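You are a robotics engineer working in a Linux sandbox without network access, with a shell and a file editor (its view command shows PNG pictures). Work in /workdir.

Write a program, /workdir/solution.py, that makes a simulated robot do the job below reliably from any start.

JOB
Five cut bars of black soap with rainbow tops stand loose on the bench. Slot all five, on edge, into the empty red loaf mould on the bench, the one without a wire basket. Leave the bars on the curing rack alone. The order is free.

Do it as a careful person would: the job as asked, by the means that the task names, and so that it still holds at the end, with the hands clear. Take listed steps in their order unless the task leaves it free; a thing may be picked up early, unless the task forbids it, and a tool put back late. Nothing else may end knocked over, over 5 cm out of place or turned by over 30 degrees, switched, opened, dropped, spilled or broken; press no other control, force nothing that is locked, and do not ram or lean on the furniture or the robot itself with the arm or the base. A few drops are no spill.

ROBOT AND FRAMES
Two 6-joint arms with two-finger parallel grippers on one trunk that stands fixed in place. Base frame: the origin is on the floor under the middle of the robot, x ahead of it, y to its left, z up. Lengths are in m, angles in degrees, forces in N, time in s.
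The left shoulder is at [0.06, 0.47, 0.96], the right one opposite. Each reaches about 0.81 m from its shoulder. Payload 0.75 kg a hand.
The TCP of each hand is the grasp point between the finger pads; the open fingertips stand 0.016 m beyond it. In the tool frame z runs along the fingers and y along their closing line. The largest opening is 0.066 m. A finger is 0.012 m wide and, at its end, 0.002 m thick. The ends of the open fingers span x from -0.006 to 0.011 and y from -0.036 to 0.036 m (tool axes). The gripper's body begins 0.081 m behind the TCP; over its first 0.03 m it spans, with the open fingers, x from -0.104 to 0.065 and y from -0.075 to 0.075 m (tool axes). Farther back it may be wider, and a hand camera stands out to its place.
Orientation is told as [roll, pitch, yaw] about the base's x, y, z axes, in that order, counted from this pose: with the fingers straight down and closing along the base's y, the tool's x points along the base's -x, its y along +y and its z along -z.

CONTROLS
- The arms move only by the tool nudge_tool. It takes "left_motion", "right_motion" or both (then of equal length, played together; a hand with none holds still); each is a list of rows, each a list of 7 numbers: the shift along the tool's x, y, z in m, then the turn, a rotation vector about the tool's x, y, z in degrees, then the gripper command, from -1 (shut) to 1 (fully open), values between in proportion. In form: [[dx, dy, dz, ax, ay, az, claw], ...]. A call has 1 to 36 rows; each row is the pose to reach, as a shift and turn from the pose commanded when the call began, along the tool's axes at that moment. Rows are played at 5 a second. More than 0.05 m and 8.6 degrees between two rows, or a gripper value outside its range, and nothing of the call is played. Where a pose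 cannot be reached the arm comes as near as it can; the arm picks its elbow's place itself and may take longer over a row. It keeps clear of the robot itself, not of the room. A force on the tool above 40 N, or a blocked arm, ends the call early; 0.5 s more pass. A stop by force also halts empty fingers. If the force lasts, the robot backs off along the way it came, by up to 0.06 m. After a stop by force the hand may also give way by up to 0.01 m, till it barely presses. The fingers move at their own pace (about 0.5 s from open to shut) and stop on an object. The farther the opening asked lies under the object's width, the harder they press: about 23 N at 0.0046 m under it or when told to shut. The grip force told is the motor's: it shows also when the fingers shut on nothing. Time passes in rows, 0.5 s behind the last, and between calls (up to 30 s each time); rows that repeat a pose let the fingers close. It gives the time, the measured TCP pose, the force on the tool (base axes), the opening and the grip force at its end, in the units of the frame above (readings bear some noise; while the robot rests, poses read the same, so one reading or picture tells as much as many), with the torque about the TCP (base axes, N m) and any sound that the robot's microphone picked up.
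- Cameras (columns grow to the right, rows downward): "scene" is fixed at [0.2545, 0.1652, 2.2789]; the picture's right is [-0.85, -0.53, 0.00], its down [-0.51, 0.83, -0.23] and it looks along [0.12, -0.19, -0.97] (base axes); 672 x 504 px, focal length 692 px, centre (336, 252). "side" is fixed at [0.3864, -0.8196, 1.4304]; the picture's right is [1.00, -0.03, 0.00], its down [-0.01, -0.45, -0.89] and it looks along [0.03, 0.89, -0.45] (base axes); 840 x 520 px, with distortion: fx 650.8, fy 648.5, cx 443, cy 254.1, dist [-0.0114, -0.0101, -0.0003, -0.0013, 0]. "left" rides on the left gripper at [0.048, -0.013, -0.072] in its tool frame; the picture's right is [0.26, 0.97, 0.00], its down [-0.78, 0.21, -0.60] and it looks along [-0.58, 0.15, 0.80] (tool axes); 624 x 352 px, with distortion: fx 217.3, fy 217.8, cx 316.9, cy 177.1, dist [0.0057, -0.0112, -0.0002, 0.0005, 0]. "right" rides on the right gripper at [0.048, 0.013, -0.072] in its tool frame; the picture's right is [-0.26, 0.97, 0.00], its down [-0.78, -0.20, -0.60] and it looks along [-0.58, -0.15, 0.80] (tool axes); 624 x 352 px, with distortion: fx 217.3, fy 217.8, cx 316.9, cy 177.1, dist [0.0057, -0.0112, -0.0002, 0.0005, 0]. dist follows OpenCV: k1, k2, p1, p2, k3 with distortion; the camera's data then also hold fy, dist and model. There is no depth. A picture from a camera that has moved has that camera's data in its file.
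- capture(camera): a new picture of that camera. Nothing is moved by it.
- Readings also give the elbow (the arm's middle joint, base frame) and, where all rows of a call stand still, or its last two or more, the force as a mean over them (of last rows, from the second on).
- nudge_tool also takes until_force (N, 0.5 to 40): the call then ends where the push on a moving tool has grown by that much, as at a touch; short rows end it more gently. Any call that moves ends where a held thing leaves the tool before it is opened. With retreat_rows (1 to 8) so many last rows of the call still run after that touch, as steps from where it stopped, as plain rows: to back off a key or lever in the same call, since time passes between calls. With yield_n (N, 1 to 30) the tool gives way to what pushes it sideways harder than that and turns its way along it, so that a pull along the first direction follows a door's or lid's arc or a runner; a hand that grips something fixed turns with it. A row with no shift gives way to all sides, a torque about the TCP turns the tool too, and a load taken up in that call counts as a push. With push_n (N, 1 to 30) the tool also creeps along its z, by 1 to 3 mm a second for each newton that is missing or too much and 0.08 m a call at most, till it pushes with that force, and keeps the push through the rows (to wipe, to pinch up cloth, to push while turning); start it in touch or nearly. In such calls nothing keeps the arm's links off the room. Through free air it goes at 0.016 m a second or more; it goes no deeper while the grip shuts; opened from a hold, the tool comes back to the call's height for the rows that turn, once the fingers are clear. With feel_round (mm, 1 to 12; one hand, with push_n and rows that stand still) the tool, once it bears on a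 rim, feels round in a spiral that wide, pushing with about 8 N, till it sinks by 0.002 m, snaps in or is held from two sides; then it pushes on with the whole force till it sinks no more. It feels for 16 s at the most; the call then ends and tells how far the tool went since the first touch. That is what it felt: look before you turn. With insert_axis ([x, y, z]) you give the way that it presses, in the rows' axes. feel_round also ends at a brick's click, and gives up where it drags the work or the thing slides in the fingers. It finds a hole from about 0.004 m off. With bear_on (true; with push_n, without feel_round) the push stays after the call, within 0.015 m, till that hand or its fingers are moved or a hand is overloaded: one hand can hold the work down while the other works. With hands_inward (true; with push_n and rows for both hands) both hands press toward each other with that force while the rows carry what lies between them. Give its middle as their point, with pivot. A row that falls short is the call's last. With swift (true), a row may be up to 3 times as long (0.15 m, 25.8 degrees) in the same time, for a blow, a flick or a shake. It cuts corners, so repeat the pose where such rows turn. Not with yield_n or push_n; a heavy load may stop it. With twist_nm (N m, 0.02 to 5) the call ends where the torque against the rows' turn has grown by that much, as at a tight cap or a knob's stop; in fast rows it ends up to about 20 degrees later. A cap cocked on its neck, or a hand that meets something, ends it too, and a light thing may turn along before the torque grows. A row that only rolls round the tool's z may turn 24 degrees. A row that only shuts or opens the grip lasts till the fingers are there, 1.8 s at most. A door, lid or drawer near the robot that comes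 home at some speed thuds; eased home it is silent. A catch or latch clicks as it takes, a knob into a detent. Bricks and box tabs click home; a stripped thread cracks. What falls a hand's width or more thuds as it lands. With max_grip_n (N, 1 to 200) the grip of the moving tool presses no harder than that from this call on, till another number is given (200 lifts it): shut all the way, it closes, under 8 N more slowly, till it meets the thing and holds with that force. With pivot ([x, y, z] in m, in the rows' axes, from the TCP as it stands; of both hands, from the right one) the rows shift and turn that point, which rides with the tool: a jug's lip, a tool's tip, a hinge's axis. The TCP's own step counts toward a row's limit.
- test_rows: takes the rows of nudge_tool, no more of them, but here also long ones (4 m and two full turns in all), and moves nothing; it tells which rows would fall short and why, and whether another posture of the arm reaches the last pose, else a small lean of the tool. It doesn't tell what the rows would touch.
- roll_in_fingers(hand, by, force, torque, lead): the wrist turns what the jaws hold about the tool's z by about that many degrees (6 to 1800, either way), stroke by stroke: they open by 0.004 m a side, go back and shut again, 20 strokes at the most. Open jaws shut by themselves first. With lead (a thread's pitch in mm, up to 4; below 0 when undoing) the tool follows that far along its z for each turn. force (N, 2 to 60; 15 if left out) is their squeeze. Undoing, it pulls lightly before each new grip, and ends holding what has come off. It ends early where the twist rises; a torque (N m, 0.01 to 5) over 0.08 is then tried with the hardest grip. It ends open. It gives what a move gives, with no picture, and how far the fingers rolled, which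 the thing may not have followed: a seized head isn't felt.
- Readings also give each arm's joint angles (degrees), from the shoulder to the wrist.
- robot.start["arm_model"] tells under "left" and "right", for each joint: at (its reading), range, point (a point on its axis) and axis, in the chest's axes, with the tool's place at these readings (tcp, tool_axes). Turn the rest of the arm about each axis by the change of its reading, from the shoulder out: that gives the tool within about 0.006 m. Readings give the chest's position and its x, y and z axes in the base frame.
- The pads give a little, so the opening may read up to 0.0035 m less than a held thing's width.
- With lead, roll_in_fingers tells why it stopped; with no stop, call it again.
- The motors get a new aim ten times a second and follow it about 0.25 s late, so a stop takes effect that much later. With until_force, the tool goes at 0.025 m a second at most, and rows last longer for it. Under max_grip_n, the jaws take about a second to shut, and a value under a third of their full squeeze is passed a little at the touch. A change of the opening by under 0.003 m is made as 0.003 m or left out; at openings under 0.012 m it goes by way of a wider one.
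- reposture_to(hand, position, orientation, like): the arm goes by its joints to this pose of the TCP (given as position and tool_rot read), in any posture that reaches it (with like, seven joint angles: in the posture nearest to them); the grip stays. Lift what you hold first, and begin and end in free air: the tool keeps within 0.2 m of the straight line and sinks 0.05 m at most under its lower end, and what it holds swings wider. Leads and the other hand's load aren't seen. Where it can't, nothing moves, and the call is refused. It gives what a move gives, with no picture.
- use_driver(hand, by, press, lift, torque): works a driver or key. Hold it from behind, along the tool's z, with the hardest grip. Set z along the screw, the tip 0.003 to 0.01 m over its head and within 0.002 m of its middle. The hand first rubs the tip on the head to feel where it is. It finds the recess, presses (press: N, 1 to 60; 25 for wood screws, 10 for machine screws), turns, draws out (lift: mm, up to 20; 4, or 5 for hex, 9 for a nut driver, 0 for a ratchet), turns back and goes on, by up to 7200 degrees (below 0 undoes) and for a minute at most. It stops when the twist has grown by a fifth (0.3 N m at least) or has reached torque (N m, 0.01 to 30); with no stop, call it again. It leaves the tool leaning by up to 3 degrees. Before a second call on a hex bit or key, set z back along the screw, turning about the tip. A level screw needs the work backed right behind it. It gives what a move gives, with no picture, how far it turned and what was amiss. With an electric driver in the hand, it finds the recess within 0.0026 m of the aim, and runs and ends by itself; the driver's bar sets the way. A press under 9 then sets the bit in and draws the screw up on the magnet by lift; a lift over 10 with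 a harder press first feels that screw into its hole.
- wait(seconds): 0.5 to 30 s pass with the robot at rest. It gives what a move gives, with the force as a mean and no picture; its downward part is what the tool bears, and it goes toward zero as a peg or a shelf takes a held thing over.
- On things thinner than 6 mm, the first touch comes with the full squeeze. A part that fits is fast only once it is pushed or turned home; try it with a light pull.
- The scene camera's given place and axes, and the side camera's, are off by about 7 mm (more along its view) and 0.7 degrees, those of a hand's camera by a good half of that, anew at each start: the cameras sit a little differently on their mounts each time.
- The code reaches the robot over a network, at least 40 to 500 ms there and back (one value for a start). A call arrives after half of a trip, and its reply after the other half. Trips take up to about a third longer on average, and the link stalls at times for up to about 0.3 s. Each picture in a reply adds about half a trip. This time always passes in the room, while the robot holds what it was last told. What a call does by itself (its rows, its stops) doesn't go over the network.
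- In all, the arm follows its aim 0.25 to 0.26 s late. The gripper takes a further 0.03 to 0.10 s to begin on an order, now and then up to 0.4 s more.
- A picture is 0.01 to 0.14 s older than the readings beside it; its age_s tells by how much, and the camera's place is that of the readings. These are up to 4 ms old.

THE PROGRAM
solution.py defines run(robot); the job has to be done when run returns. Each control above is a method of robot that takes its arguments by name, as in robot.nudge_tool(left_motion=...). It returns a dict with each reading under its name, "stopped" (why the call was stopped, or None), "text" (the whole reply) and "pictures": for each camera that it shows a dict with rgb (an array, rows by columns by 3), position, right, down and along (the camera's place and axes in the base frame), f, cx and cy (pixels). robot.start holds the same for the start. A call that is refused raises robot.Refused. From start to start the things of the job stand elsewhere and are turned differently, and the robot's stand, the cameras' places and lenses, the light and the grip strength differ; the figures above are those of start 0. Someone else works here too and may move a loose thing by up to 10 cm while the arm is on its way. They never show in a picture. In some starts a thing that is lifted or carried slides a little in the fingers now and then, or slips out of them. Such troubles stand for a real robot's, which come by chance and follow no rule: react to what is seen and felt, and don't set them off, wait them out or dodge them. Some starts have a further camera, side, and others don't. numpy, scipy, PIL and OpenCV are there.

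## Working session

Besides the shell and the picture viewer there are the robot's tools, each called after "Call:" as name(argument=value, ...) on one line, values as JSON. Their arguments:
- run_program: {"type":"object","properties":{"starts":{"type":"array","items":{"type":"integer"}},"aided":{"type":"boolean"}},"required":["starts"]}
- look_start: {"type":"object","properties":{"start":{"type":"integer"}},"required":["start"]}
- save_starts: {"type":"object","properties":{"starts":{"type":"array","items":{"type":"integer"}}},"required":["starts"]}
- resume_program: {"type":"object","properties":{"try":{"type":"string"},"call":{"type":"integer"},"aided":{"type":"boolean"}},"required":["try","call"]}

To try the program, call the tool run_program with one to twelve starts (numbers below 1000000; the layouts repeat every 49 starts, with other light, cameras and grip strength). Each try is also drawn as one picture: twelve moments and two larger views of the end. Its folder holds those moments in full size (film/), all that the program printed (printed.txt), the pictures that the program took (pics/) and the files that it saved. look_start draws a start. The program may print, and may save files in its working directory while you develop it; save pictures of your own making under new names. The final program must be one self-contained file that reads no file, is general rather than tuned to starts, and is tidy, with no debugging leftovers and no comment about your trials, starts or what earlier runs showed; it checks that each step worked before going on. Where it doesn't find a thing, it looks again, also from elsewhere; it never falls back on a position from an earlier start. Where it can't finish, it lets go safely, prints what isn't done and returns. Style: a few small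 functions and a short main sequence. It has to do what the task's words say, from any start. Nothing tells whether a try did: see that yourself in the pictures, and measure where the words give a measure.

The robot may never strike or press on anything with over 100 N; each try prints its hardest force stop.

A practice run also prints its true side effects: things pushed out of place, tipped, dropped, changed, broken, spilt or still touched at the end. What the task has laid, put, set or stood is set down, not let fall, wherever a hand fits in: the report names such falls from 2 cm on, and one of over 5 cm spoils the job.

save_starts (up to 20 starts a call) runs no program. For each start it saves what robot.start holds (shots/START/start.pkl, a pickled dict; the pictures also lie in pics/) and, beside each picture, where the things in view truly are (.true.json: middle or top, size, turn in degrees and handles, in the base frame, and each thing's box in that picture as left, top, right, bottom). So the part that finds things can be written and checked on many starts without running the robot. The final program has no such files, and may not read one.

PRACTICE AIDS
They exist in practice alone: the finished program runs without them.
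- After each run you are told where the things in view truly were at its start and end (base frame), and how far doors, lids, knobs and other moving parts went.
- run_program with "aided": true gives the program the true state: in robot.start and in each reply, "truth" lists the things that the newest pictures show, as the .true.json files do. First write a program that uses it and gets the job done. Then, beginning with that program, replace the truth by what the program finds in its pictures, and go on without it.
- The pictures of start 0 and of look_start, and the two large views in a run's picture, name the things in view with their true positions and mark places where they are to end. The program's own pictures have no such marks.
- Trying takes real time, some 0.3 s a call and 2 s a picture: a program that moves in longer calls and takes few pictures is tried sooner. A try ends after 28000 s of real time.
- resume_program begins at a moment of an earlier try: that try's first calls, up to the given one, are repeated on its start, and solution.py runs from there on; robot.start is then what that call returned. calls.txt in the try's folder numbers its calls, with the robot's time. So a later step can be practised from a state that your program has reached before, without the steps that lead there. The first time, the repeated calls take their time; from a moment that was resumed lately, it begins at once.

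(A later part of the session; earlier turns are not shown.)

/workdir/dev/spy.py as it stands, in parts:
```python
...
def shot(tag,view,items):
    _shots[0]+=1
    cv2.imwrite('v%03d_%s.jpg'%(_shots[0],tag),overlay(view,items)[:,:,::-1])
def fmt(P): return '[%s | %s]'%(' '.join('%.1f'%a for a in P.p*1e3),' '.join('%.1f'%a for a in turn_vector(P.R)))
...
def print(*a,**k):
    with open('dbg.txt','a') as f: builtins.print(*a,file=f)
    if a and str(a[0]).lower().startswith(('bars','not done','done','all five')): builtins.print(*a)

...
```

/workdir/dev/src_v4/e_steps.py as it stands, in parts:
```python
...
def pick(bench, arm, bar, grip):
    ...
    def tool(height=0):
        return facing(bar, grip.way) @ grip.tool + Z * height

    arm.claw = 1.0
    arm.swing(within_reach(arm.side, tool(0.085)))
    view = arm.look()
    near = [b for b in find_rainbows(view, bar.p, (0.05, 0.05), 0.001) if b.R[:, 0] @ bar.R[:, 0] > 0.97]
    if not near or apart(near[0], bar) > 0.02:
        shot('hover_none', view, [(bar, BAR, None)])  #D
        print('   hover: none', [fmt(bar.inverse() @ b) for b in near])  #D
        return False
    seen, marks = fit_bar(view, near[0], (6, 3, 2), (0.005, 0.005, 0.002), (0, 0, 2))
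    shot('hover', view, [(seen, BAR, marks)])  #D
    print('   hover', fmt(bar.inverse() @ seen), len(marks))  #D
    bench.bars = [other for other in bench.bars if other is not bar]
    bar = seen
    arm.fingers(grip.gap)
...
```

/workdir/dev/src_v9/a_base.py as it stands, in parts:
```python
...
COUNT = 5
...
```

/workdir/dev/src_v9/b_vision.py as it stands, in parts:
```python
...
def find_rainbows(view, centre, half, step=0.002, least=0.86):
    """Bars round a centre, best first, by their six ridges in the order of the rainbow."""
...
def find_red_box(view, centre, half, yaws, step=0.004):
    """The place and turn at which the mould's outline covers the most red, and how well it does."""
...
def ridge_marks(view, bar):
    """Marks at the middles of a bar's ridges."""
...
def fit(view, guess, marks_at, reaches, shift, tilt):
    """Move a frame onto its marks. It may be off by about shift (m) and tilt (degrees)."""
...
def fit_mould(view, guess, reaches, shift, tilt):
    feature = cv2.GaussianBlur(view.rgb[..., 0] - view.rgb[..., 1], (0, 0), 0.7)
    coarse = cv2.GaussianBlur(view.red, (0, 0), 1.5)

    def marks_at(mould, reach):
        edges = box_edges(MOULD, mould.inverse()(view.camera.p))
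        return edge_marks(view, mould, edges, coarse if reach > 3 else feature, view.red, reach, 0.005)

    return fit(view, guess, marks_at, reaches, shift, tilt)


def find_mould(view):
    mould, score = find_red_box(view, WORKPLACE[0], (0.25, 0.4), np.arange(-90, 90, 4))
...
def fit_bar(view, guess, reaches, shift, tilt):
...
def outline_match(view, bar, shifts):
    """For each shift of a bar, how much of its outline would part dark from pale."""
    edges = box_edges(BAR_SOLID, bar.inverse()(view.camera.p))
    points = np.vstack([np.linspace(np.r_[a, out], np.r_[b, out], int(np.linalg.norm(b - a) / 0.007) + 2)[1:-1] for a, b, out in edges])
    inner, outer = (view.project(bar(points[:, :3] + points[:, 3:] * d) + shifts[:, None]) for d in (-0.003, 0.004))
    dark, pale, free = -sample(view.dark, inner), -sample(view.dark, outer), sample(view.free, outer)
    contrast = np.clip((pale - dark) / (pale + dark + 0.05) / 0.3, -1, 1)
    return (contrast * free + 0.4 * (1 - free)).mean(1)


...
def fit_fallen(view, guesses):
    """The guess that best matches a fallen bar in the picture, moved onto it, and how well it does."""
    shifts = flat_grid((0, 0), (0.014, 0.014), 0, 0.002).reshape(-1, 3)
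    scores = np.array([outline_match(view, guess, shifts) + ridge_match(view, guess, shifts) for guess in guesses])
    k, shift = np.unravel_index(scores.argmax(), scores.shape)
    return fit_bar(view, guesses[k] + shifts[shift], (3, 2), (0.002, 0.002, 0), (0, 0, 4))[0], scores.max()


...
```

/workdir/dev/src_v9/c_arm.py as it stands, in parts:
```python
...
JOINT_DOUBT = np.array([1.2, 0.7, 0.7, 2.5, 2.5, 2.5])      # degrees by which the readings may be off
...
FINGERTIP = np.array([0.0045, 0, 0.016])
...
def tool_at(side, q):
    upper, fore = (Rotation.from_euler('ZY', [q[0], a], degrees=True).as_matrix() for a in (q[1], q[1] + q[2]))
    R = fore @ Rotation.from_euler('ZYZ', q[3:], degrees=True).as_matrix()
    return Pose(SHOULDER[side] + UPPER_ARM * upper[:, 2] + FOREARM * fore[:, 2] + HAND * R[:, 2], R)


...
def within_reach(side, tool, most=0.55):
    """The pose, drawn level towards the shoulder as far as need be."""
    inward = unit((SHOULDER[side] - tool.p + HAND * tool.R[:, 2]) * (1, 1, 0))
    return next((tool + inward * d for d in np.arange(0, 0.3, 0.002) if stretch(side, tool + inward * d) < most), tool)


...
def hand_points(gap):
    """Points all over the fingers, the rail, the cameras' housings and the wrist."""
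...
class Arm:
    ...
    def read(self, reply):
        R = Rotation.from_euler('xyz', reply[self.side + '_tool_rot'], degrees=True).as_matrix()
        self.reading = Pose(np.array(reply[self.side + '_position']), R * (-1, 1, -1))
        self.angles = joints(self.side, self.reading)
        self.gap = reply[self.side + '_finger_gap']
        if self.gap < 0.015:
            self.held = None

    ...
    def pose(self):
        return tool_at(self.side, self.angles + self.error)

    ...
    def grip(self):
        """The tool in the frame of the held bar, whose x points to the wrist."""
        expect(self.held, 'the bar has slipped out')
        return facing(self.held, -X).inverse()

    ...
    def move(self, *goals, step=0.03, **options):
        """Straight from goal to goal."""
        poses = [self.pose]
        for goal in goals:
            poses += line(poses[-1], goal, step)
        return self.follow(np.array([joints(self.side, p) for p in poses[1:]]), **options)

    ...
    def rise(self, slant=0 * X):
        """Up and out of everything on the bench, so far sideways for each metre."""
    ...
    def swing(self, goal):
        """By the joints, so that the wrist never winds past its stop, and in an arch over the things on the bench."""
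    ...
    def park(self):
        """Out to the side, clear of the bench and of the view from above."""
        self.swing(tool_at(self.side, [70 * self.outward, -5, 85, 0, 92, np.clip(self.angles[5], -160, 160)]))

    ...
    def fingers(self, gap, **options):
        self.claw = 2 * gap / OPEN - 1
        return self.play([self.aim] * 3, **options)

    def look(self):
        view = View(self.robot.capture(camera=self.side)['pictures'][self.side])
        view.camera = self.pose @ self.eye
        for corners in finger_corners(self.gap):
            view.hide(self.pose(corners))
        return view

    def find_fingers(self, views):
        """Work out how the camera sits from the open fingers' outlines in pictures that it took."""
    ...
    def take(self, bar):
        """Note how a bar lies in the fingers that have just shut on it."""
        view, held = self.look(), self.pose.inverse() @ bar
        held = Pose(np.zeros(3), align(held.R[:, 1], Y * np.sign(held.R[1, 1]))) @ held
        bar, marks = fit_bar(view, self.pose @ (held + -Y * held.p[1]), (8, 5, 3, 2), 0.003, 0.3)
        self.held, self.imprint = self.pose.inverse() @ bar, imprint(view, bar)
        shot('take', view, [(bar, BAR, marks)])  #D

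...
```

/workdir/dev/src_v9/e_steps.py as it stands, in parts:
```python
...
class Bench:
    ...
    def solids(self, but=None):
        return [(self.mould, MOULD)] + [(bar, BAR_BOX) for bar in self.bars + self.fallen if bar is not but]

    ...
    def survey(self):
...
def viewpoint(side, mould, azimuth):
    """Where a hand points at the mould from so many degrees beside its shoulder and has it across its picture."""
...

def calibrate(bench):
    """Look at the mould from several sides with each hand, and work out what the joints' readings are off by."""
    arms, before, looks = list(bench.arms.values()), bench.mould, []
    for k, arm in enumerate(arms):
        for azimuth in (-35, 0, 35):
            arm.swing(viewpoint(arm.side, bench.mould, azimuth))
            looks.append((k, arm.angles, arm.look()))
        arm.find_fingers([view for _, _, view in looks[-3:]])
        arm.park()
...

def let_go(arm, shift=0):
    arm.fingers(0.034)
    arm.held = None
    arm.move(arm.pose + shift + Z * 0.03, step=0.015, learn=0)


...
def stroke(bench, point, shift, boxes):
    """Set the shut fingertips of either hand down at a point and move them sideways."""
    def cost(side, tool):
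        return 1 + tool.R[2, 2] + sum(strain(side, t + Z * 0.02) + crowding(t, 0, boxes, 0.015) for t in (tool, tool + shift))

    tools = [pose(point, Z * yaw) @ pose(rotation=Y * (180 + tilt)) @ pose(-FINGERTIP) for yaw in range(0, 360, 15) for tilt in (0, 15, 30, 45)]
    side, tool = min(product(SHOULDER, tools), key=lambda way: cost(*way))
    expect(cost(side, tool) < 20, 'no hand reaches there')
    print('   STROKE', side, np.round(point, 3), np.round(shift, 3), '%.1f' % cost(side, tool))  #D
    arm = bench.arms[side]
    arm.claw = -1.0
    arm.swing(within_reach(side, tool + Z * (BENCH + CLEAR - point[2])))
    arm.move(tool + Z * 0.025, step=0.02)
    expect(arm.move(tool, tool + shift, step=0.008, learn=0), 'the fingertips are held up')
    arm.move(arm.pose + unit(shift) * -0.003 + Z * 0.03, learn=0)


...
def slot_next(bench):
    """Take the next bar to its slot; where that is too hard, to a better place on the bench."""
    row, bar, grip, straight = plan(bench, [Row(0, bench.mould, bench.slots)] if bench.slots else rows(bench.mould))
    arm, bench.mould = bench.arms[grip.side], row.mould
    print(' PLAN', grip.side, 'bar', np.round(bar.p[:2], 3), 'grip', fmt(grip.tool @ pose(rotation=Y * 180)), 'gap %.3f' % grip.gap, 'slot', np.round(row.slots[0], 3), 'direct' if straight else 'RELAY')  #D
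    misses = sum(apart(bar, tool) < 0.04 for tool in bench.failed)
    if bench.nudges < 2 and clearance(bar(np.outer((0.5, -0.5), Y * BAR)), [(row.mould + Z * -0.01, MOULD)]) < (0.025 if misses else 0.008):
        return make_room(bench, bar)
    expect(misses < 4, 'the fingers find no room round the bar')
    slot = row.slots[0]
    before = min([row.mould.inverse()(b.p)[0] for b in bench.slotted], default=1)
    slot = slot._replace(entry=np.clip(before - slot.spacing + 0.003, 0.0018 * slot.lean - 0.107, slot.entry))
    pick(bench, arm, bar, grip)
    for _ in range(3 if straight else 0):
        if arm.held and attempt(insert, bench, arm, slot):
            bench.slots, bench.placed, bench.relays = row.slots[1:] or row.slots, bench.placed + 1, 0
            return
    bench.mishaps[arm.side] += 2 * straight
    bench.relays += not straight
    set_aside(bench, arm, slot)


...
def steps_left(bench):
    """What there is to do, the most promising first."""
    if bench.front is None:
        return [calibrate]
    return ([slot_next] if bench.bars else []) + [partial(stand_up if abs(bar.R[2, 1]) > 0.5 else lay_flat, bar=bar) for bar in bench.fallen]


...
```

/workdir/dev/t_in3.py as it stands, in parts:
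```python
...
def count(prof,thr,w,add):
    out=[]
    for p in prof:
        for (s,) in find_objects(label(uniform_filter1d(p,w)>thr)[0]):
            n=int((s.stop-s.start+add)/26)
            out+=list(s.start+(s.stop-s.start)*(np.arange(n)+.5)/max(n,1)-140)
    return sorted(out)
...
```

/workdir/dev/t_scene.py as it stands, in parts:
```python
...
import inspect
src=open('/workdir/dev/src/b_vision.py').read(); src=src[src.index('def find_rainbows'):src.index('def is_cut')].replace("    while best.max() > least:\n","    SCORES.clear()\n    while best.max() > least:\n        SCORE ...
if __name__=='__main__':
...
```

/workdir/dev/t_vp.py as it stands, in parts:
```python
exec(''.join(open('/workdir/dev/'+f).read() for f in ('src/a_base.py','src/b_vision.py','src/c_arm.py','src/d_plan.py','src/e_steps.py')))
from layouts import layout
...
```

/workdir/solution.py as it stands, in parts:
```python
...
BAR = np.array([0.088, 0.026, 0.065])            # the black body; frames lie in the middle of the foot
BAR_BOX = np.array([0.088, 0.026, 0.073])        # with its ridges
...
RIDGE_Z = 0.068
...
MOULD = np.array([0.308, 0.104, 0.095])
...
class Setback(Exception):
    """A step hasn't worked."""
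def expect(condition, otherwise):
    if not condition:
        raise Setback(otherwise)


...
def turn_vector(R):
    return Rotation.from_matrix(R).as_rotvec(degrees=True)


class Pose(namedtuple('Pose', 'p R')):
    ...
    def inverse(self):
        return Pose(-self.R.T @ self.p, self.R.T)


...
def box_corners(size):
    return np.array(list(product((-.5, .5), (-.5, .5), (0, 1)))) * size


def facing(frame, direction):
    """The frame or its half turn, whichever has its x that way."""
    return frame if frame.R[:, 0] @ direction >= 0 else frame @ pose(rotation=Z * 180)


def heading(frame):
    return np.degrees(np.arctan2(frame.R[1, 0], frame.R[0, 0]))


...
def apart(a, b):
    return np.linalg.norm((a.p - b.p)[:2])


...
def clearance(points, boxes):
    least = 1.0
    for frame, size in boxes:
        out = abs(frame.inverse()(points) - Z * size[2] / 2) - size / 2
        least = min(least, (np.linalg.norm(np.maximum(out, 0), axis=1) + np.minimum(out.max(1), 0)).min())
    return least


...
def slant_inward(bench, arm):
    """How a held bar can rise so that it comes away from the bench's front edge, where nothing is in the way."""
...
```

```bash
cd /workdir/dev; sed -n '325p;1113p;1186p;1214p' ../solution.py; python3 - <<'E'
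def sub(f,a,b):
    s=open(f).read(); assert s.count(a)==1,(f,a,s.count(a)); open(f,'w').write(s.replace(a,b))
f='src/e_steps.py'; s=open(f).read()
a=s.index('def calibrate(bench):'); b=s.index('def let_go(')
s=s[:a]+'''def reconcile(arms, looks, before):
    """The mould's place and the errors of the joints' readings with which all these looks at it agree."""
    def camera(x, k, angles):
        return tool_at(arms[k].side, angles + x[3:].reshape(2, 6)[k] * JOINT_DOUBT) @ arms[k].eye

    def mould(x):
        return before @ pose((*x[:2] * 0.015, 0), Z * x[2])

    def misses(x):
        seen = [mould(x).inverse() @ camera(x, k, angles) @ sighting for k, angles, sighting in sightings]
        rows = [np.r_[(s(Z * MOULD[2]) - Z * MOULD[2]) / 0.002, turn_vector(s.R) / 0.4] for s in seen]
        return np.concatenate([x, *(row / (1 + row @ row / 16) ** 0.25 for row in rows)])

    x = np.zeros(15)
    for rough in (True, False, False):
        sightings = []
        for k, angles, view in looks:
            view.camera = camera(x, k, angles)
            if rough:
                guess = find_red_box(view, before.p, (0.05, 0.05), heading(before) + np.arange(-12, 13, 3))[0]
                seen, marks = fit_mould(view, guess, (16, 10, 6, 3, 2), 0.02, 4)
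            else:
                seen, marks = fit_mould(view, mould(x), (8, 5, 3, 2), 0.004, 0.8)
            shot('cal', view, [(seen, MOULD, marks)])  #D
            print('   cal', k, len(marks), fmt(mould(x).inverse() @ seen))  #D
            if len(marks) > 80:
                sightings.append((k, angles, view.camera.inverse() @ seen))
        x = least_squares(misses, x).x
        print('   errors', np.round(x[3:].reshape(2, 6) * JOINT_DOUBT, 1).tolist(), 'mould', np.round(mould(x).p[:2], 3), '%.1f' % heading(mould(x)), 'rms', np.round(np.sqrt((misses(x)[15:].reshape(-1, 6) ** 2).mean(1)), 1))  #D
    expect(len({k for k, _, _ in sightings}) == 2, 'the hands did not see the mould well')
    return mould(x), x[3:].reshape(2, 6) * JOINT_DOUBT


def calibrate(bench):
    """Look at the mould from several sides with each hand, to bring the arms and the cameras into agreement."""
    arms, before, looks = list(bench.arms.values()), bench.mould, []
    for k, arm in enumerate(arms):
        for azimuth in (-35, 0, 35):
            arm.swing(viewpoint(arm.side, before, azimuth))
            looks.append((k, arm.angles, arm.look()))
        arm.find_fingers([view for _, _, view in looks[-3:]])
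        arm.park()
    bench.survey()
    expect(apart(bench.mould, before) < 0.005, 'the mould has been moved')
    mould, (arms[0].error, arms[1].error) = reconcile(arms, looks, before)
    bench.offset += mould.p - before.p
    bench.front = min(frame(box_corners(size))[:, 0].min() for frame, size in bench.solids()) + bench.offset[0]


def gripping(bar, grip, height=0.0):
    return facing(bar, grip.way) @ grip.tool + Z * height


def close_in(bench, arm, bar, grip):
    """Bring the fingers just over a bar, looking twice on the way; the bar as seen from there."""
    arm.claw = 1.0
    arm.swing(within_reach(arm.side, gripping(bar, grip, 0.085)))
    view = arm.look()
    around = find_rainbows(view, bar.p, (0.14, 0.14), least=0.83)
    same = [b for b in around if apart(b, bar) < 0.02 and b.R[:, 0] @ bar.R[:, 0] > 0.97]
    new = [(b, BAR_BOX) for b in around if all(apart(b, known) > 0.025 for known in bench.bars + bench.slotted)]
    shot('hover', view, [(b, BAR, None) for b in around])  #D
    expect(same and clearance(gripping(bar, grip)(hand_points(grip.gap)), new) > 0.005, 'a bar is not where it was')
    first = fit_bar(view, same[0], (6, 3, 2), (0.005, 0.005, 0.002), (0, 0, 2))
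    print('   hover', fmt(bar.inverse() @ first))  #D
    arm.fingers(grip.gap)
    arm.move(within_reach(arm.side, gripping(first, grip, 0.065), 0.59), gripping(first, grip, 0.04))
    view = arm.look()
    second = fit_bar(view, first, (6, 3, 2), 0.002, (0, 0, 1))
    shot('near', view, [(second, BAR, None)])  #D
    print('   near', fmt(first.inverse() @ second), 'tool', fmt(gripping(second, grip, 0.04).inverse() @ arm.pose))  #D
    expect(len(ridge_marks(view, second)) >= 4 and apart(first, second) < 0.008, 'the bar is not under the hand')
    return second


def pick(bench, arm, bar, grip):
    """Grip a bar from above and lift it."""
    seen = close_in(bench, arm, bar, grip)
    tool = gripping(seen, grip)
    bench.failed.append(tool)
    arm.move(tool, step=0.012, learn=0)
    print('   down', np.round(facing(bar, grip.way).R.T @ (arm.pose.p - tool.p) * 1e3, 1))  #D
    expect(arm.pose.p[2] - tool.p[2] < 0.006, 'the fingers do not get down round the bar')
    arm.fingers(0)
    if not 0.021 < arm.gap < 0.030:
        arm.fingers(grip.gap)
        raise Setback('the fingers did not shut on the bar')
    arm.take(seen)
    arm.origin = facing(seen, grip.way)
    bench.failed.pop()
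    bench.bars = [other for other in bench.bars if other is not bar]
    print('   take', fmt(grip.tool @ facing(arm.held, -X)), 'gap', arm.gap, 'y %.1f' % (arm.held(Z * RIDGE_Z)[1] * 1e3))  #D
    arm.move(arm.pose @ pose(arm.held.R[:, 2] * 0.02), learn=0)
    expect(arm.held, 'the bar has slipped out')
    arm.rise(slant_inward(bench, arm))


'''+s[b:]
open(f,'w').write(s)
sub('src/b_vision.py',"    return fit(view, guess, marks_at, reaches, shift, tilt)\n\n\ndef outline_match","    return fit(view, guess, marks_at, reaches, shift, tilt)[0]\n\n\ndef outline_match")
sub('src/b_vision.py',"(0.002, 0.002, 0), (0, 0, 4))[0], scores.max()","(0.002, 0.002, 0), (0, 0, 4)), scores.max()")
sub('src/c_arm.py',"bar, marks = fit_bar(","bar = fit_bar(")
sub('src/c_arm.py',"[(bar, BAR, marks)])  #D","[(bar, BAR, None)])  #D")
sub('src/b_vision.py',"""    points = np.vstack([np.linspace(np.r_[a, out], np.r_[b, out], int(np.linalg.norm(b - a) / 0.007) + 2)[1:-1] for a, b, out in edges])
""","""    points = np.vstack([np.linspace(np.r_[a, out], np.r_[b, out], int(np.linalg.norm(b - a) / 0.007) + 2)[1:-1]
                        for a, b, out in edges])
""")
sub(f,"""    tools = [pose(point, Z * yaw) @ pose(rotation=Y * (180 + tilt)) @ pose(-FINGERTIP) for yaw in range(0, 360, 15) for tilt in (0, 15, 30, 45)]
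""","""    tools = [pose(point, Z * yaw) @ pose(rotation=Y * (180 + tilt)) @ pose(-FINGERTIP)
             for yaw, tilt in product(range(0, 360, 15), (0, 15, 30, 45))]
""")
sub(f,"""    if bench.nudges < 2 and clearance(bar(np.outer((0.5, -0.5), Y * BAR)), [(row.mould + Z * -0.01, MOULD)]) < (0.025 if misses else 0.008):
""","""    room = clearance(bar(np.outer((0.5, -0.5), Y * BAR)), [(row.mould + Z * -0.01, MOULD)])
    if bench.nudges < 2 and room < (0.025 if misses else 0.008):
""")
sub(f,"""    return ([slot_next] if bench.bars else []) + [partial(stand_up if abs(bar.R[2, 1]) > 0.5 else lay_flat, bar=bar) for bar in bench.fallen]
""","""    rescues = [partial(stand_up if abs(bar.R[2, 1]) > 0.5 else lay_flat, bar=bar) for bar in bench.fallen]
    return [slot_next, *rescues] if bench.bars else rescues
""")
E
grep -n "fit_bar(" src/*.py | cut -c1-150; ./build.sh final; python3 unused.py; sed -n '/^def attempt/,$p' ../solution.py
```

```text
    points = np.vstack([np.linspace(np.r_[a, out], np.r_[b, out], int(np.linalg.norm(b - a) / 0.007) + 2)[1:-1] for a, b, out in edges])
    tools = [pose(point, Z * yaw) @ pose(rotation=Y * (180 + tilt)) @ pose(-FINGERTIP) for yaw in range(0, 360, 15) for tilt in (0, 15, 30, 45)]
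    if bench.nudges < 2 and clearance(bar(np.outer((0.5, -0.5), Y * BAR)), [(row.mould + Z * -0.01, MOULD)]) < (0.025 if misses else 0.008):
    return ([slot_next] if bench.bars else []) + [partial(stand_up if abs(bar.R[2, 1]) > 0.5 else lay_flat, bar=bar) for bar in bench.fallen]
src/b_vision.py:208:def fit_bar(view, guess, reaches, shift, tilt):
src/b_vision.py:241:    return fit_bar(view, guesses[k] + shifts[shift], (3, 2), (0.002, 0.002, 0), (0, 0, 4)), scores.max()
src/c_arm.py:253:        bar = fit_bar(view, self.pose @ (held + -Y * held.p[1]), (8, 5, 3, 2), 0.003, 0.3)
src/e_steps.py:139:    first = fit_bar(view, same[0], (6, 3, 2), (0.005, 0.005, 0.002), (0, 0, 2))
src/e_steps.py:144:    second = fit_bar(view, first, (6, 3, 2), 0.002, (0, 0, 1))
1242 ../solution.py
unused def run
undefined set()
lines >135: []
def attempt(step, *arguments):
    """Whether a step has worked; if not, say why."""
    try:
        step(*arguments)
    except Setback as why:
        print('Setback:', why)
        return False
    return True


def slot_next(bench):
    """Take the next bar to its slot; where that is too hard, to a better place on the bench."""
    row, bar, grip, straight = plan(bench, [Row(0, bench.mould, bench.slots)] if bench.slots else rows(bench.mould))
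    arm, bench.mould = bench.arms[grip.side], row.mould
    misses = sum(apart(bar, tool) < 0.04 for tool in bench.failed)
    room = clearance(bar(np.outer((0.5, -0.5), Y * BAR)), [(row.mould + Z * -0.01, MOULD)])
    if bench.nudges < 2 and room < (0.025 if misses else 0.008):
        return make_room(bench, bar)
    expect(misses < 4, 'the fingers find no room round the bar')
    slot = row.slots[0]
    before = min([row.mould.inverse()(b.p)[0] for b in bench.slotted], default=1)
    slot = slot._replace(entry=np.clip(before - slot.spacing + 0.003, 0.0018 * slot.lean - 0.107, slot.entry))
    pick(bench, arm, bar, grip)
    for _ in range(3 if straight else 0):
        if arm.held and attempt(insert, bench, arm, slot):
            bench.slots, bench.placed, bench.relays = row.slots[1:] or row.slots, bench.placed + 1, 0
            return
    bench.mishaps[arm.side] += 2 * straight
    bench.relays += not straight
    set_aside(bench, arm, slot)


def clear_and_look(bench):
    for arm in bench.arms.values():
        if arm.held:
            set_aside(bench, arm, (bench.slots or rows(bench.mould)[0].slots)[0])
        arm.park()
    bench.survey()


def steps_left(bench):
    """What there is to do, the most promising first."""
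    if bench.front is None:
        return [calibrate]
    rescues = [partial(stand_up if abs(bar.R[2, 1]) > 0.5 else lay_flat, bar=bar) for bar in bench.fallen]
    return [slot_next, *rescues] if bench.bars else rescues


def run(robot):
    bench, setbacks = Bench(robot, {side: Arm(robot, side) for side in SHOULDER}), 0
    for rounds_left in reversed(range(32)):
        if attempt(clear_and_look, bench):
            steps = steps_left(bench)
            if not steps or not rounds_left or setbacks >= 8:
                break
            setbacks = 0 if attempt(steps[setbacks // 2 % len(steps)], bench) else setbacks + 1
    missing = COUNT - len(bench.slotted)
    print(f'Not done: {missing} of the bars not seen on edge in the mould.' if missing else 'All five bars are on edge in the mould.')
```

```bash
cd /workdir/dev; python3 - <<'E'
def sub(f,a,b):
    s=open(f).read(); assert s.count(a)==1,(f,a,s.count(a)); open(f,'w').write(s.replace(a,b))
sub('src/e_steps.py',"    missing = COUNT - len(bench.slotted)\n","    missing = max(COUNT - len(bench.slotted), len(bench.bars + bench.fallen))\n")
E
./build.sh
```

```text
1346 ../solution.py
```

Call:
run_program(starts=[149,151,153,158,160,161,162,166,167,169,171,175], aided=true)

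```text
start 149: the program ran to its end; ended at 373 s after 188 calls; force stops 0; side effects: none; picture: runs/047_start149/film.png
truly, at the start (base frame, m): bar of rainbow soap middle [0.234, 0.194, 0.936], turned -98.0 degrees; spare mould top [0.378, -0.01, 0.906], turned 168.0 degrees; bar of rainbow soap middle [0.269, -0.325, 0.936], turned 146.0 degrees; bar of rainbow soap middle [0.399, 0.183, 0.936], turned -85.0 degrees; bar of rainbow soap middle [0.259, -0.201, 0.936], turned 53.0 degrees; bar of rainbow soap middle [0.476, -0.271, 0.936], turned 63.0 degrees; empty loaf mould middle [0.378, -0.01, 0.947], turned 168.0 degrees; pink spatula spoon middle [0.562, 0.208, 0.904], turned -47.0 degrees; kitchen scale tare button middle [0.574, 0.32, 0.919], slid to -0.0 (shut 0.0, open 0.002)
truly, at the end (base frame, m): bar of rainbow soap middle [0.285, 0.009, 0.942], turned -103.0 degrees; bar of rainbow soap middle [0.469, -0.033, 0.942], turned -103.0 degrees; bar of rainbow soap middle [0.333, -0.002, 0.942], turned -103.0 degrees; bar of rainbow soap middle [0.424, -0.023, 0.942], turned -103.0 degrees; bar of rainbow soap middle [0.379, -0.013, 0.942], turned 77.0 degrees; soap trimming middle [0.373, -0.874, 0.906], turned -18.0 degrees; soap trimming middle [0.403, -0.831, 0.904], turned -65.0 degrees; lid middle [0.3, -1.055, 1.106], turned -110.0 degrees; washing-up liquid middle [0.3, -1.055, 1.006], turned -110.0 degrees; soap trimming middle [0.401, -0.917, 0.904], turned 29.0 degrees; soap trimming middle [0.368, -0.963, 0.905], turned 76.0 degrees; sponge middle [0.555, -0.79, 0.916]
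truly, parts that move: kitchen scale tare button slides from 0 (shut) to 2 (open) mm: -0 at the start, -0 to -0 on the way, -0 at the end; dial turns from 0 (shut) to 355 (open) degrees: 0 at the start, 0 to 0 on the way, 0 at the end; microwave door turns from 0 (shut) to 100 (open) degrees: 0 at the start, 0 to 0 on the way, 0 at the end
All five bars are on edge in the mould.

start 151: the program ran to its end; ended at 562 s after 269 calls; force stops 0; side effects: none; picture: runs/047_start151/film.png
truly, at the start (base frame, m): bar of rainbow soap middle [0.247, 0.268, 0.936], turned 127.0 degrees; spare mould top [0.414, 0.039, 0.906], turned 0.0 degrees; bar of rainbow soap middle [0.364, -0.122, 0.936], turned -107.0 degrees; bar of rainbow soap middle [0.386, 0.184, 0.936], turned 130.0 degrees; bar of rainbow soap middle [0.281, -0.291, 0.936], turned 98.0 degrees; bar of rainbow soap middle [0.518, -0.129, 0.936], turned 53.0 degrees; empty loaf mould middle [0.414, 0.039, 0.947], turned 0.0 degrees; pink spatula spoon middle [0.562, 0.258, 0.904], turned -47.0 degrees; kitchen scale tare button middle [0.574, 0.37, 0.919], slid to -0.0 (shut 0.0, open 0.002)
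truly, at the end (base frame, m): bar of rainbow soap middle [0.505, 0.049, 0.942], turned -89.0 degrees; spare mould top [0.412, 0.048, 0.906], turned 1.0 degrees; bar of rainbow soap middle [0.366, 0.046, 0.942], turned -89.0 degrees; bar of rainbow soap middle [0.46, 0.048, 0.942], turned 91.0 degrees; bar of rainbow soap middle [0.413, 0.047, 0.942], turned -89.0 degrees; bar of rainbow soap middle [0.316, 0.045, 0.942], turned 91.0 degrees; batch card middle [0.305, 0.995, 0.9], turned 0.0 degrees; rubber stamp middle [0.44, 0.995, 0.939], turned -90.0 degrees
truly, parts that move: kitchen scale tare button slides from 0 (shut) to 2 (open) mm: -0 at the start, -0 to -0 on the way, -0 at the end; top left drawer unit drawer slides from 0 (shut) to 475 (open) mm: 0 at the start, 0 to 0 on the way, 0 at the end; microwave door turns from 0 (shut) to 100 (open) degrees: 0 at the start, 0 to 0 on the way, 0 at the end; key of the stick blender slides from 0 (shut) to 3 (open) mm: -0 at the start, -0 to -0 on the way, -0 at the end; dial turns from 0 (shut) to 355 (open) degrees: 0 at the start, 0 to 0 on the way, 0 at the end
All five bars are on edge in the mould.

start 153: the program ran to its end; ended at 191 s after 85 calls; force stops 0; side effects: none; picture: runs/047_start153/film.png
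truly, at the start (base frame, m): bar of rainbow soap middle [0.314, 0.175, 0.936], turned -67.0 degrees; spare mould top [0.407, 0.027, 0.906], turned 177.0 degrees; bar of rainbow soap middle [0.304, -0.145, 0.936], turned 123.0 degrees; bar of rainbow soap middle [0.34, 0.265, 0.936], turned 25.0 degrees; bar of rainbow soap middle [0.314, -0.259, 0.936], turned -13.0 degrees; bar of rainbow soap middle [0.394, -0.119, 0.936], turned -83.0 degrees; empty loaf mould middle [0.407, 0.027, 0.947], turned 177.0 degrees; pink spatula spoon middle [0.562, 0.258, 0.904], turned -47.0 degrees; kitchen scale tare button middle [0.574, 0.37, 0.919], slid to -0.0 (shut 0.0, open 0.002)
truly, at the end (base frame, m): bar of rainbow soap middle [0.314, 0.175, 0.936], turned -67.0 degrees; spare mould top [0.407, 0.027, 0.906], turned 177.0 degrees; bar of rainbow soap middle [0.304, -0.145, 0.936], turned 123.0 degrees; bar of rainbow soap middle [0.34, 0.265, 0.936], turned 25.0 degrees; bar of rainbow soap middle [0.314, -0.259, 0.936], turned -13.0 degrees; bar of rainbow soap middle [0.394, -0.119, 0.936], turned -83.0 degrees; batch card middle [0.305, 0.995, 0.9], turned 0.0 degrees
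truly, parts that move: kitchen scale tare button slides from 0 (shut) to 2 (open) mm: -0 at the start, -0 to -0 on the way, -0 at the end; microwave door turns from 0 (shut) to 100 (open) degrees: 0 at the start, 0 to 0 on the way, 0 at the end; top right drawer unit drawer slides from 0 (shut) to 475 (open) mm: 0 at the start, 0 to 0 on the way, 0 at the end; key of the stick blender slides from 0 (shut) to 3 (open) mm: -0 at the start, -0 to -0 on the way, -0 at the end; dial turns from 0 (shut) to 355 (open) degrees: 0 at the start, 0 to 0 on the way, 0 at the end; top left drawer unit drawer slides from 0 (shut) to 475 (open) mm: 0 at the start, 0 to 0 on the way, 0 at the end
Not done: 5 of the bars not seen on edge in the mould.

start 158: the program ran to its end; ended at 462 s after 228 calls; force stops 0; side effects: none; picture: runs/047_start158/film.png
truly, at the start (base frame, m): bar of rainbow soap middle [0.269, 0.294, 0.936], turned 162.0 degrees; spare mould top [0.352, 0.011, 0.906], turned 4.0 degrees; bar of rainbow soap middle [0.263, -0.116, 0.936], turned -95.0 degrees; bar of rainbow soap middle [0.344, 0.148, 0.936], turned -129.0 degrees; bar of rainbow soap middle [0.485, -0.133, 0.936], turned -110.0 degrees; bar of rainbow soap middle [0.519, -0.232, 0.936], turned 1.0 degrees; empty loaf mould middle [0.352, 0.011, 0.947], turned 4.0 degrees; pink spatula spoon middle [0.562, 0.258, 0.904], turned -47.0 degrees; kitchen scale tare button middle [0.574, 0.37, 0.919], slid to -0.0 (shut 0.0, open 0.002)
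truly, at the end (base frame, m): bar of rainbow soap middle [0.454, 0.128, 0.913], turned 159.0 degrees; bar of rainbow soap middle [0.415, 0.014, 0.942], turned -87.0 degrees; bar of rainbow soap middle [0.305, 0.007, 0.942], turned -88.0 degrees; bar of rainbow soap middle [0.378, 0.012, 0.942], turned -87.0 degrees; bar of rainbow soap middle [0.342, 0.01, 0.942], turned 93.0 degrees; lid middle [0.3, -1.005, 1.106], turned -110.0 degrees; soap trimming middle [0.373, -0.824, 0.906], turned -18.0 degrees; washing-up liquid middle [0.3, -1.005, 1.006], turned -110.0 degrees; soap trimming middle [0.402, -0.781, 0.904], turned -65.0 degrees; soap trimming middle [0.368, -0.913, 0.905], turned 76.0 degrees; soap trimming middle [0.401, -0.867, 0.904], turned 29.0 degrees; batch card middle [0.305, 0.995, 0.9], turned 0.0 degrees; key of the stick blender middle [0.545, 0.71, 1.208], slid to -0.0 (shut 0.0, open 0.003); stick blender middle [0.57, 0.71, 1.07], turned -90.0 degrees; rubber stamp middle [0.44, 0.995, 0.939], turned -90.0 degrees; sponge middle [0.555, -0.74, 0.916]
truly, parts that move: kitchen scale tare button slides from 0 (shut) to 2 (open) mm: -0 at the start, -0 to -0 on the way, -0 at the end; microwave door turns from 0 (shut) to 100 (open) degrees: 0 at the start, 0 to 0 on the way, 0 at the end; key of the stick blender slides from 0 (shut) to 3 (open) mm: -0 at the start, -0 to -0 on the way, -0 at the end
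Not done: 1 of the bars not seen on edge in the mould.

start 160: the program ran to its end; ended at 585 s after 266 calls; force stops 0; side effects: none; picture: runs/047_start160/film.png
truly, at the start (base frame, m): bar of rainbow soap middle [0.254, 0.235, 0.936], turned -13.0 degrees; spare mould top [0.347, -0.008, 0.906], turned -174.0 degrees; bar of rainbow soap middle [0.309, -0.352, 0.936], turned 6.0 degrees; bar of rainbow soap middle [0.341, 0.136, 0.936], turned 40.0 degrees; bar of rainbow soap middle [0.481, -0.272, 0.936], turned 88.0 degrees; bar of rainbow soap middle [0.392, -0.285, 0.936], turned 21.0 degrees; empty loaf mould middle [0.347, -0.008, 0.947], turned -174.0 degrees; pink spatula spoon middle [0.562, 0.208, 0.904], turned -47.0 degrees
truly, at the end (base frame, m): bar of rainbow soap middle [0.394, -0.003, 0.942], turned 96.0 degrees; bar of rainbow soap middle [0.304, -0.014, 0.942], turned -84.0 degrees; bar of rainbow soap middle [0.44, 0.002, 0.942], turned 96.0 degrees; bar of rainbow soap middle [0.347, -0.009, 0.942], turned 96.0 degrees; bar of rainbow soap middle [0.253, -0.019, 0.942], turned -84.0 degrees; soap trimming middle [0.373, -0.874, 0.906], turned -18.0 degrees; soap trimming middle [0.402, -0.831, 0.904], turned -65.0 degrees; batch card middle [0.305, 0.945, 0.9], turned 0.0 degrees; lid middle [0.3, -1.055, 1.106], turned -110.0 degrees; soap trimming middle [0.401, -0.917, 0.904], turned 29.0 degrees; washing-up liquid middle [0.3, -1.055, 1.006], turned -110.0 degrees; soap trimming middle [0.368, -0.963, 0.905], turned 76.0 degrees; rubber stamp middle [0.44, 0.945, 0.939], turned -90.0 degrees; stick blender middle [0.57, 0.66, 1.07], turned -90.0 degrees; sponge middle [0.555, -0.79, 0.916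]
truly, parts that move: kitchen scale tare button slides from 0 (shut) to 2 (open) mm: -0 at the start, -0 to -0 on the way, -0 at the end; dial turns from 0 (shut) to 355 (open) degrees: 0 at the start, 0 to 0 on the way, 0 at the end
All five bars are on edge in the mould.

start 161: the program ran to its end; ended at 422 s after 196 calls; force stops 0; side effects: none; picture: runs/047_start161/film.png
truly, at the start (base frame, m): bar of rainbow soap middle [0.337, 0.325, 0.936], turned 131.0 degrees; spare mould top [0.42, 0.067, 0.906], turned -174.0 degrees; bar of rainbow soap middle [0.303, -0.087, 0.936], turned 93.0 degrees; bar of rainbow soap middle [0.267, 0.194, 0.936], turned -41.0 degrees; bar of rainbow soap middle [0.341, -0.234, 0.936], turned -143.0 degrees; bar of rainbow soap middle [0.511, -0.183, 0.936], turned -128.0 degrees; empty loaf mould middle [0.42, 0.067, 0.947], turned -174.0 degrees; pink spatula spoon middle [0.562, 0.308, 0.904], turned -47.0 degrees; kitchen scale tare button middle [0.574, 0.42, 0.919], slid to -0.0 (shut 0.0, open 0.002)
truly, at the end (base frame, m): bar of rainbow soap middle [0.512, 0.077, 0.942], turned 96.0 degrees; bar of rainbow soap middle [0.418, 0.067, 0.942], turned 96.0 degrees; bar of rainbow soap middle [0.466, 0.072, 0.942], turned -84.0 degrees; bar of rainbow soap middle [0.325, 0.057, 0.942], turned 96.0 degrees; bar of rainbow soap middle [0.374, 0.062, 0.942], turned -84.0 degrees; batch card middle [0.305, 1.045, 0.9], turned 0.0 degrees; stick blender middle [0.57, 0.76, 1.07], turned -90.0 degrees
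truly, parts that move: kitchen scale tare button slides from 0 (shut) to 2 (open) mm: -0 at the start, -0 to -0 on the way, -0 at the end; microwave door turns from 0 (shut) to 100 (open) degrees: 0 at the start, 0 to 0 on the way, 0 at the end; key of the stick blender slides from 0 (shut) to 3 (open) mm: -0 at the start, -0 to -0 on the way, -0 at the end
All five bars are on edge in the mould.

start 162: the program ran to its end; ended at 400 s after 193 calls; force stops 0; side effects: none; picture: runs/047_start162/film.png
truly, at the start (base frame, m): bar of rainbow soap middle [0.303, 0.28, 0.936], turned 148.0 degrees; spare mould top [0.408, -0.023, 0.906], turned 7.0 degrees; bar of rainbow soap middle [0.302, -0.194, 0.936], turned -126.0 degrees; bar of rainbow soap middle [0.387, 0.14, 0.936], turned 122.0 degrees; bar of rainbow soap middle [0.318, -0.301, 0.936], turned -137.0 degrees; bar of rainbow soap middle [0.444, -0.259, 0.936], turned -76.0 degrees; empty loaf mould middle [0.408, -0.023, 0.947], turned 7.0 degrees; pink spatula spoon middle [0.562, 0.258, 0.904], turned -47.0 degrees; cup of green batter middle [0.67, -0.325, 0.95], turned -80.0 degrees
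truly, at the end (base frame, m): bar of rainbow soap middle [0.365, -0.029, 0.942], turned -83.0 degrees; spare mould top [0.408, -0.024, 0.906], turned 7.0 degrees; bar of rainbow soap middle [0.398, -0.025, 0.942], turned 97.0 degrees; bar of rainbow soap middle [0.315, -0.035, 0.942], turned 98.0 degrees; bar of rainbow soap middle [0.435, -0.02, 0.942], turned 97.0 degrees; bar of rainbow soap middle [0.461, -0.017, 0.942], turned -83.0 degrees; lid middle [0.3, -1.005, 1.106], turned -110.0 degrees; soap trimming middle [0.373, -0.824, 0.906], turned -18.0 degrees; washing-up liquid middle [0.3, -1.005, 1.006], turned -110.0 degrees; soap trimming middle [0.402, -0.781, 0.904], turned -65.0 degrees; soap trimming middle [0.368, -0.913, 0.905], turned 76.0 degrees; soap trimming middle [0.401, -0.867, 0.904], turned 29.0 degrees; batch card middle [0.305, 0.995, 0.9], turned 0.0 degrees; stick blender middle [0.57, 0.71, 1.07], turned -90.0 degrees; rubber stamp middle [0.44, 0.995, 0.939], turned -90.0 degrees; sponge middle [0.555, -0.74, 0.916]
truly, parts that move: kitchen scale tare button slides from 0 (shut) to 2 (open) mm: -0 at the start, -0 to -0 on the way, -0 at the end; key of the stick blender slides from 0 (shut) to 3 (open) mm: -0 at the start, -0 to -0 on the way, -0 at the end; dial turns from 0 (shut) to 355 (open) degrees: 0 at the start, 0 to 0 on the way, 0 at the end; microwave door turns from 0 (shut) to 100 (open) degrees: 0 at the start, 0 to 0 on the way, 0 at the end
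All five bars are on edge in the mould.

start 166: the program ran to its end; ended at 409 s after 200 calls; force stops 0; side effects: none; picture: runs/047_start166/film.png
truly, at the start (base frame, m): bar of rainbow soap middle [0.255, 0.254, 0.936], turned -174.0 degrees; spare mould top [0.443, 0.041, 0.906], turned -174.0 degrees; bar of rainbow soap middle [0.283, -0.141, 0.936], turned 7.0 degrees; bar of rainbow soap middle [0.277, 0.171, 0.936], turned 165.0 degrees; bar of rainbow soap middle [0.391, -0.274, 0.936], turned -48.0 degrees; bar of rainbow soap middle [0.561, -0.135, 0.936], turned -81.0 degrees; empty loaf mould middle [0.443, 0.041, 0.947], turned -174.0 degrees; pink spatula spoon middle [0.562, 0.258, 0.904], turned -47.0 degrees
truly, at the end (base frame, m): bar of rainbow soap middle [0.483, 0.047, 0.942], turned -84.0 degrees; bar of rainbow soap middle [0.347, 0.034, 0.942], turned -84.0 degrees; bar of rainbow soap middle [0.457, 0.044, 0.942], turned 96.0 degrees; bar of rainbow soap middle [0.397, 0.038, 0.942], turned -84.0 degrees; bar of rainbow soap middle [0.432, 0.041, 0.942], turned -84.0 degrees; batch card middle [0.305, 0.995, 0.9], turned 0.0 degrees; key of the stick blender middle [0.545, 0.71, 1.208], slid to -0.0 (shut 0.0, open 0.003); stick blender middle [0.57, 0.71, 1.07], turned -90.0 degrees; rubber stamp middle [0.44, 0.995, 0.939], turned -90.0 degrees
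truly, parts that move: key of the stick blender slides from 0 (shut) to 3 (open) mm: -0 at the start, -0 to -0 on the way, -0 at the end; dial turns from 0 (shut) to 355 (open) degrees: 0 at the start, 0 to 0 on the way, 0 at the end; kitchen scale tare button slides from 0 (shut) to 2 (open) mm: -0 at the start, -0 to -0 on the way, -0 at the end; microwave door turns from 0 (shut) to 100 (open) degrees: 0 at the start, 0 to 0 on the way, 0 at the end; top right drawer unit drawer slides from 0 (shut) to 475 (open) mm: 0 at the start, 0 to 0 on the way, 0 at the end
All five bars are on edge in the mould.

start 167: the program ran to its end; ended at 393 s after 195 calls; force stops 0; side effects: none; picture: runs/047_start167/film.png
truly, at the start (base frame, m): bar of rainbow soap middle [0.38, 0.262, 0.936], turned 40.0 degrees; spare mould top [0.345, -0.011, 0.906], turned 169.0 degrees; bar of rainbow soap middle [0.289, -0.272, 0.936], turned 131.0 degrees; bar of rainbow soap middle [0.405, 0.122, 0.936], turned -148.0 degrees; bar of rainbow soap middle [0.363, -0.204, 0.936], turned -78.0 degrees; bar of rainbow soap middle [0.519, -0.138, 0.936], turned -165.0 degrees; empty loaf mould middle [0.345, -0.011, 0.947], turned 169.0 degrees; pink spatula spoon middle [0.562, 0.258, 0.904], turned -47.0 degrees; cup of green batter middle [0.67, -0.325, 0.95], turned -80.0 degrees
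truly, at the end (base frame, m): bar of rainbow soap middle [0.298, -0.005, 0.942], turned 77.0 degrees; bar of rainbow soap middle [0.348, -0.017, 0.942], turned -103.0 degrees; bar of rainbow soap middle [0.252, 0.005, 0.942], turned 77.0 degrees; bar of rainbow soap middle [0.436, -0.037, 0.942], turned -103.0 degrees; bar of rainbow soap middle [0.393, -0.027, 0.942], turned -103.0 degrees; soap trimming middle [0.373, -0.824, 0.906], turned -18.0 degrees; washing-up liquid middle [0.3, -1.005, 1.006], turned -110.0 degrees; soap trimming middle [0.402, -0.781, 0.904], turned -65.0 degrees; soap trimming middle [0.368, -0.913, 0.905], turned 76.0 degrees; soap trimming middle [0.401, -0.867, 0.904], turned 29.0 degrees; key of the stick blender middle [0.545, 0.71, 1.208], slid to -0.0 (shut 0.0, open 0.003); stick blender middle [0.57, 0.71, 1.07], turned -90.0 degrees; sponge middle [0.555, -0.74, 0.916]
truly, parts that move: key of the stick blender slides from 0 (shut) to 3 (open) mm: -0 at the start, -0 to -0 on the way, -0 at the end; kitchen scale tare button slides from 0 (shut) to 2 (open) mm: -0 at the start, -0 to -0 on the way, -0 at the end; microwave door turns from 0 (shut) to 100 (open) degrees: 0 at the start, 0 to 0 on the way, 0 at the end
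All five bars are on edge in the mould.

start 169: the program ran to its end; ended at 447 s after 207 calls; force stops 0; side effects: none; picture: runs/047_start169/film.png
truly, at the start (base frame, m): bar of rainbow soap middle [0.341, 0.165, 0.936], turned -17.0 degrees; spare mould top [0.329, -0.012, 0.906], turned -180.0 degrees; bar of rainbow soap middle [0.288, -0.218, 0.936], turned -65.0 degrees; bar of rainbow soap middle [0.477, 0.128, 0.936], turned 166.0 degrees; bar of rainbow soap middle [0.315, -0.112, 0.936], turned -19.0 degrees; bar of rainbow soap middle [0.427, -0.262, 0.936], turned 26.0 degrees; empty loaf mould middle [0.329, -0.012, 0.947], turned -180.0 degrees; pink spatula spoon middle [0.562, 0.258, 0.904], turned -47.0 degrees; cup of green batter middle [0.67, -0.325, 0.95], turned -80.0 degrees
truly, at the end (base frame, m): bar of rainbow soap middle [0.285, -0.013, 0.942], turned -90.0 degrees; bar of rainbow soap middle [0.23, -0.013, 0.942], turned -90.0 degrees; bar of rainbow soap middle [0.33, -0.013, 0.942], turned 90.0 degrees; bar of rainbow soap middle [0.421, -0.013, 0.942], turned -90.0 degrees; bar of rainbow soap middle [0.379, -0.013, 0.942], turned -90.0 degrees; batch card middle [0.305, 0.995, 0.9], turned 0.0 degrees; stick blender middle [0.57, 0.71, 1.07], turned -90.0 degrees; rubber stamp middle [0.44, 0.995, 0.939], turned -90.0 degrees; sponge middle [0.555, -0.74, 0.916]
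truly, parts that move: dial turns from 0 (shut) to 355 (open) degrees: 0 at the start, 0 to 0 on the way, 0 at the end; top left drawer unit drawer slides from 0 (shut) to 475 (open) mm: 0 at the start, 0 to 0 on the way, 0 at the end; kitchen scale tare button slides from 0 (shut) to 2 (open) mm: -0 at the start, -0 to -0 on the way, -0 at the end; top right drawer unit drawer slides from 0 (shut) to 475 (open) mm: 0 at the start, 0 to 0 on the way, 0 at the end; microwave door turns from 0 (shut) to 100 (open) degrees: 0 at the start, 0 to 0 on the way, 0 at the end; trigger of the thermometer slides from 0 (shut) to 5 (open) mm: -0 at the start, -0 to -0 on the way, -0 at the end
All five bars are on edge in the mould.

start 171: the program ran to its end; ended at 390 s after 200 calls; force stops 0; side effects: none; picture: runs/047_start171/film.png
truly, at the start (base frame, m): bar of rainbow soap middle [0.319, 0.28, 0.936], turned 143.0 degrees; spare mould top [0.357, 0.01, 0.906], turned -6.0 degrees; bar of rainbow soap middle [0.254, -0.149, 0.936], turned -17.0 degrees; bar of rainbow soap middle [0.326, 0.133, 0.936], turned 39.0 degrees; bar of rainbow soap middle [0.317, -0.269, 0.936], turned -105.0 degrees; bar of rainbow soap middle [0.562, -0.201, 0.936], turned 106.0 degrees; empty loaf mould middle [0.357, 0.01, 0.947], turned -6.0 degrees; pink spatula spoon middle [0.562, 0.258, 0.904], turned -47.0 degrees; cup of green batter middle [0.67, -0.325, 0.95], turned -80.0 degrees
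truly, at the end (base frame, m): bar of rainbow soap middle [0.262, 0.021, 0.942], turned -96.0 degrees; bar of rainbow soap middle [0.36, 0.01, 0.942], turned -96.0 degrees; bar of rainbow soap middle [0.312, 0.016, 0.942], turned 84.0 degrees; bar of rainbow soap middle [0.402, 0.006, 0.942], turned -96.0 degrees; bar of rainbow soap middle [0.448, 0.001, 0.942], turned 84.0 degrees; soap trimming middle [0.373, -0.824, 0.906], turned -18.0 degrees; soap trimming middle [0.402, -0.781, 0.904], turned -65.0 degrees; batch card middle [0.305, 0.995, 0.9], turned 0.0 degrees; stick blender middle [0.57, 0.71, 1.07], turned -90.0 degrees; rubber stamp middle [0.44, 0.995, 0.939], turned -90.0 degrees
truly, parts that move: dial turns from 0 (shut) to 355 (open) degrees: 0 at the start, 0 to 0 on the way, 0 at the end; top left drawer unit drawer slides from 0 (shut) to 475 (open) mm: 0 at the start, 0 to 0 on the way, 0 at the end; top right drawer unit drawer slides from 0 (shut) to 475 (open) mm: 0 at the start, 0 to 0 on the way, 0 at the end; kitchen scale tare button slides from 0 (shut) to 2 (open) mm: -0 at the start, -0 to -0 on the way, -0 at the end; key of the stick blender slides from 0 (shut) to 3 (open) mm: -0 at the start, -0 to -0 on the way, -0 at the end; microwave door turns from 0 (shut) to 100 (open) degrees: 0 at the start, 0 to 0 on the way, 0 at the end
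All five bars are on edge in the mould.

start 175: the program ran to its end; ended at 422 s after 200 calls; force stops 0; side effects: none; picture: runs/047_start175/film.png
truly, at the start (base frame, m): bar of rainbow soap middle [0.262, 0.11, 0.936], turned 104.0 degrees; spare mould top [0.376, 0.015, 0.906], turned -97.0 degrees; bar of rainbow soap middle [0.277, -0.32, 0.936], turned -83.0 degrees; bar of rainbow soap middle [0.4, 0.24, 0.936], turned -89.0 degrees; bar of rainbow soap middle [0.464, -0.286, 0.936], turned 77.0 degrees; bar of rainbow soap middle [0.405, -0.223, 0.936], turned 94.0 degrees; empty loaf mould middle [0.376, 0.015, 0.947], turned -97.0 degrees; pink spatula spoon middle [0.562, 0.208, 0.904], turned -47.0 degrees; kitchen scale tare button middle [0.574, 0.32, 0.919], slid to -0.0 (shut 0.0, open 0.002); cup of green batter middle [0.67, -0.375, 0.95], turned -80.0 degrees
truly, at the end (base frame, m): bar of rainbow soap middle [0.378, 0.064, 0.942], turned 174.0 degrees; spare mould top [0.373, 0.016, 0.906], turned -96.0 degrees; bar of rainbow soap middle [0.373, 0.016, 0.942], turned 173.0 degrees; bar of rainbow soap middle [0.383, 0.111, 0.942], turned -6.0 degrees; bar of rainbow soap middle [0.368, -0.03, 0.942], turned -6.0 degrees; bar of rainbow soap middle [0.363, -0.078, 0.942], turned -6.0 degrees; soap trimming middle [0.373, -0.874, 0.906], turned -18.0 degrees; soap trimming middle [0.402, -0.831, 0.904], turned -65.0 degrees; lid middle [0.3, -1.055, 1.106], turned -110.0 degrees; soap trimming middle [0.401, -0.917, 0.904], turned 29.0 degrees; washing-up liquid middle [0.3, -1.055, 1.006], turned -110.0 degrees; soap trimming middle [0.368, -0.963, 0.905], turned 76.0 degrees
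truly, parts that move: kitchen scale tare button slides from 0 (shut) to 2 (open) mm: -0 at the start, -0 to -0 on the way, -0 at the end; top left drawer unit drawer slides from 0 (shut) to 475 (open) mm: 0 at the start, 0 to 0 on the way, 0 at the end; microwave door turns from 0 (shut) to 100 (open) degrees: 0 at the start, 0 to 0 on the way, 0 at the end; key of the stick blender slides from 0 (shut) to 3 (open) mm: -0 at the start, -0 to -0 on the way, -0 at the end; dial turns from 0 (shut) to 355 (open) degrees: 0 at the start, 0 to 0 on the way, 0 at the end
All five bars are on edge in the mould.
```

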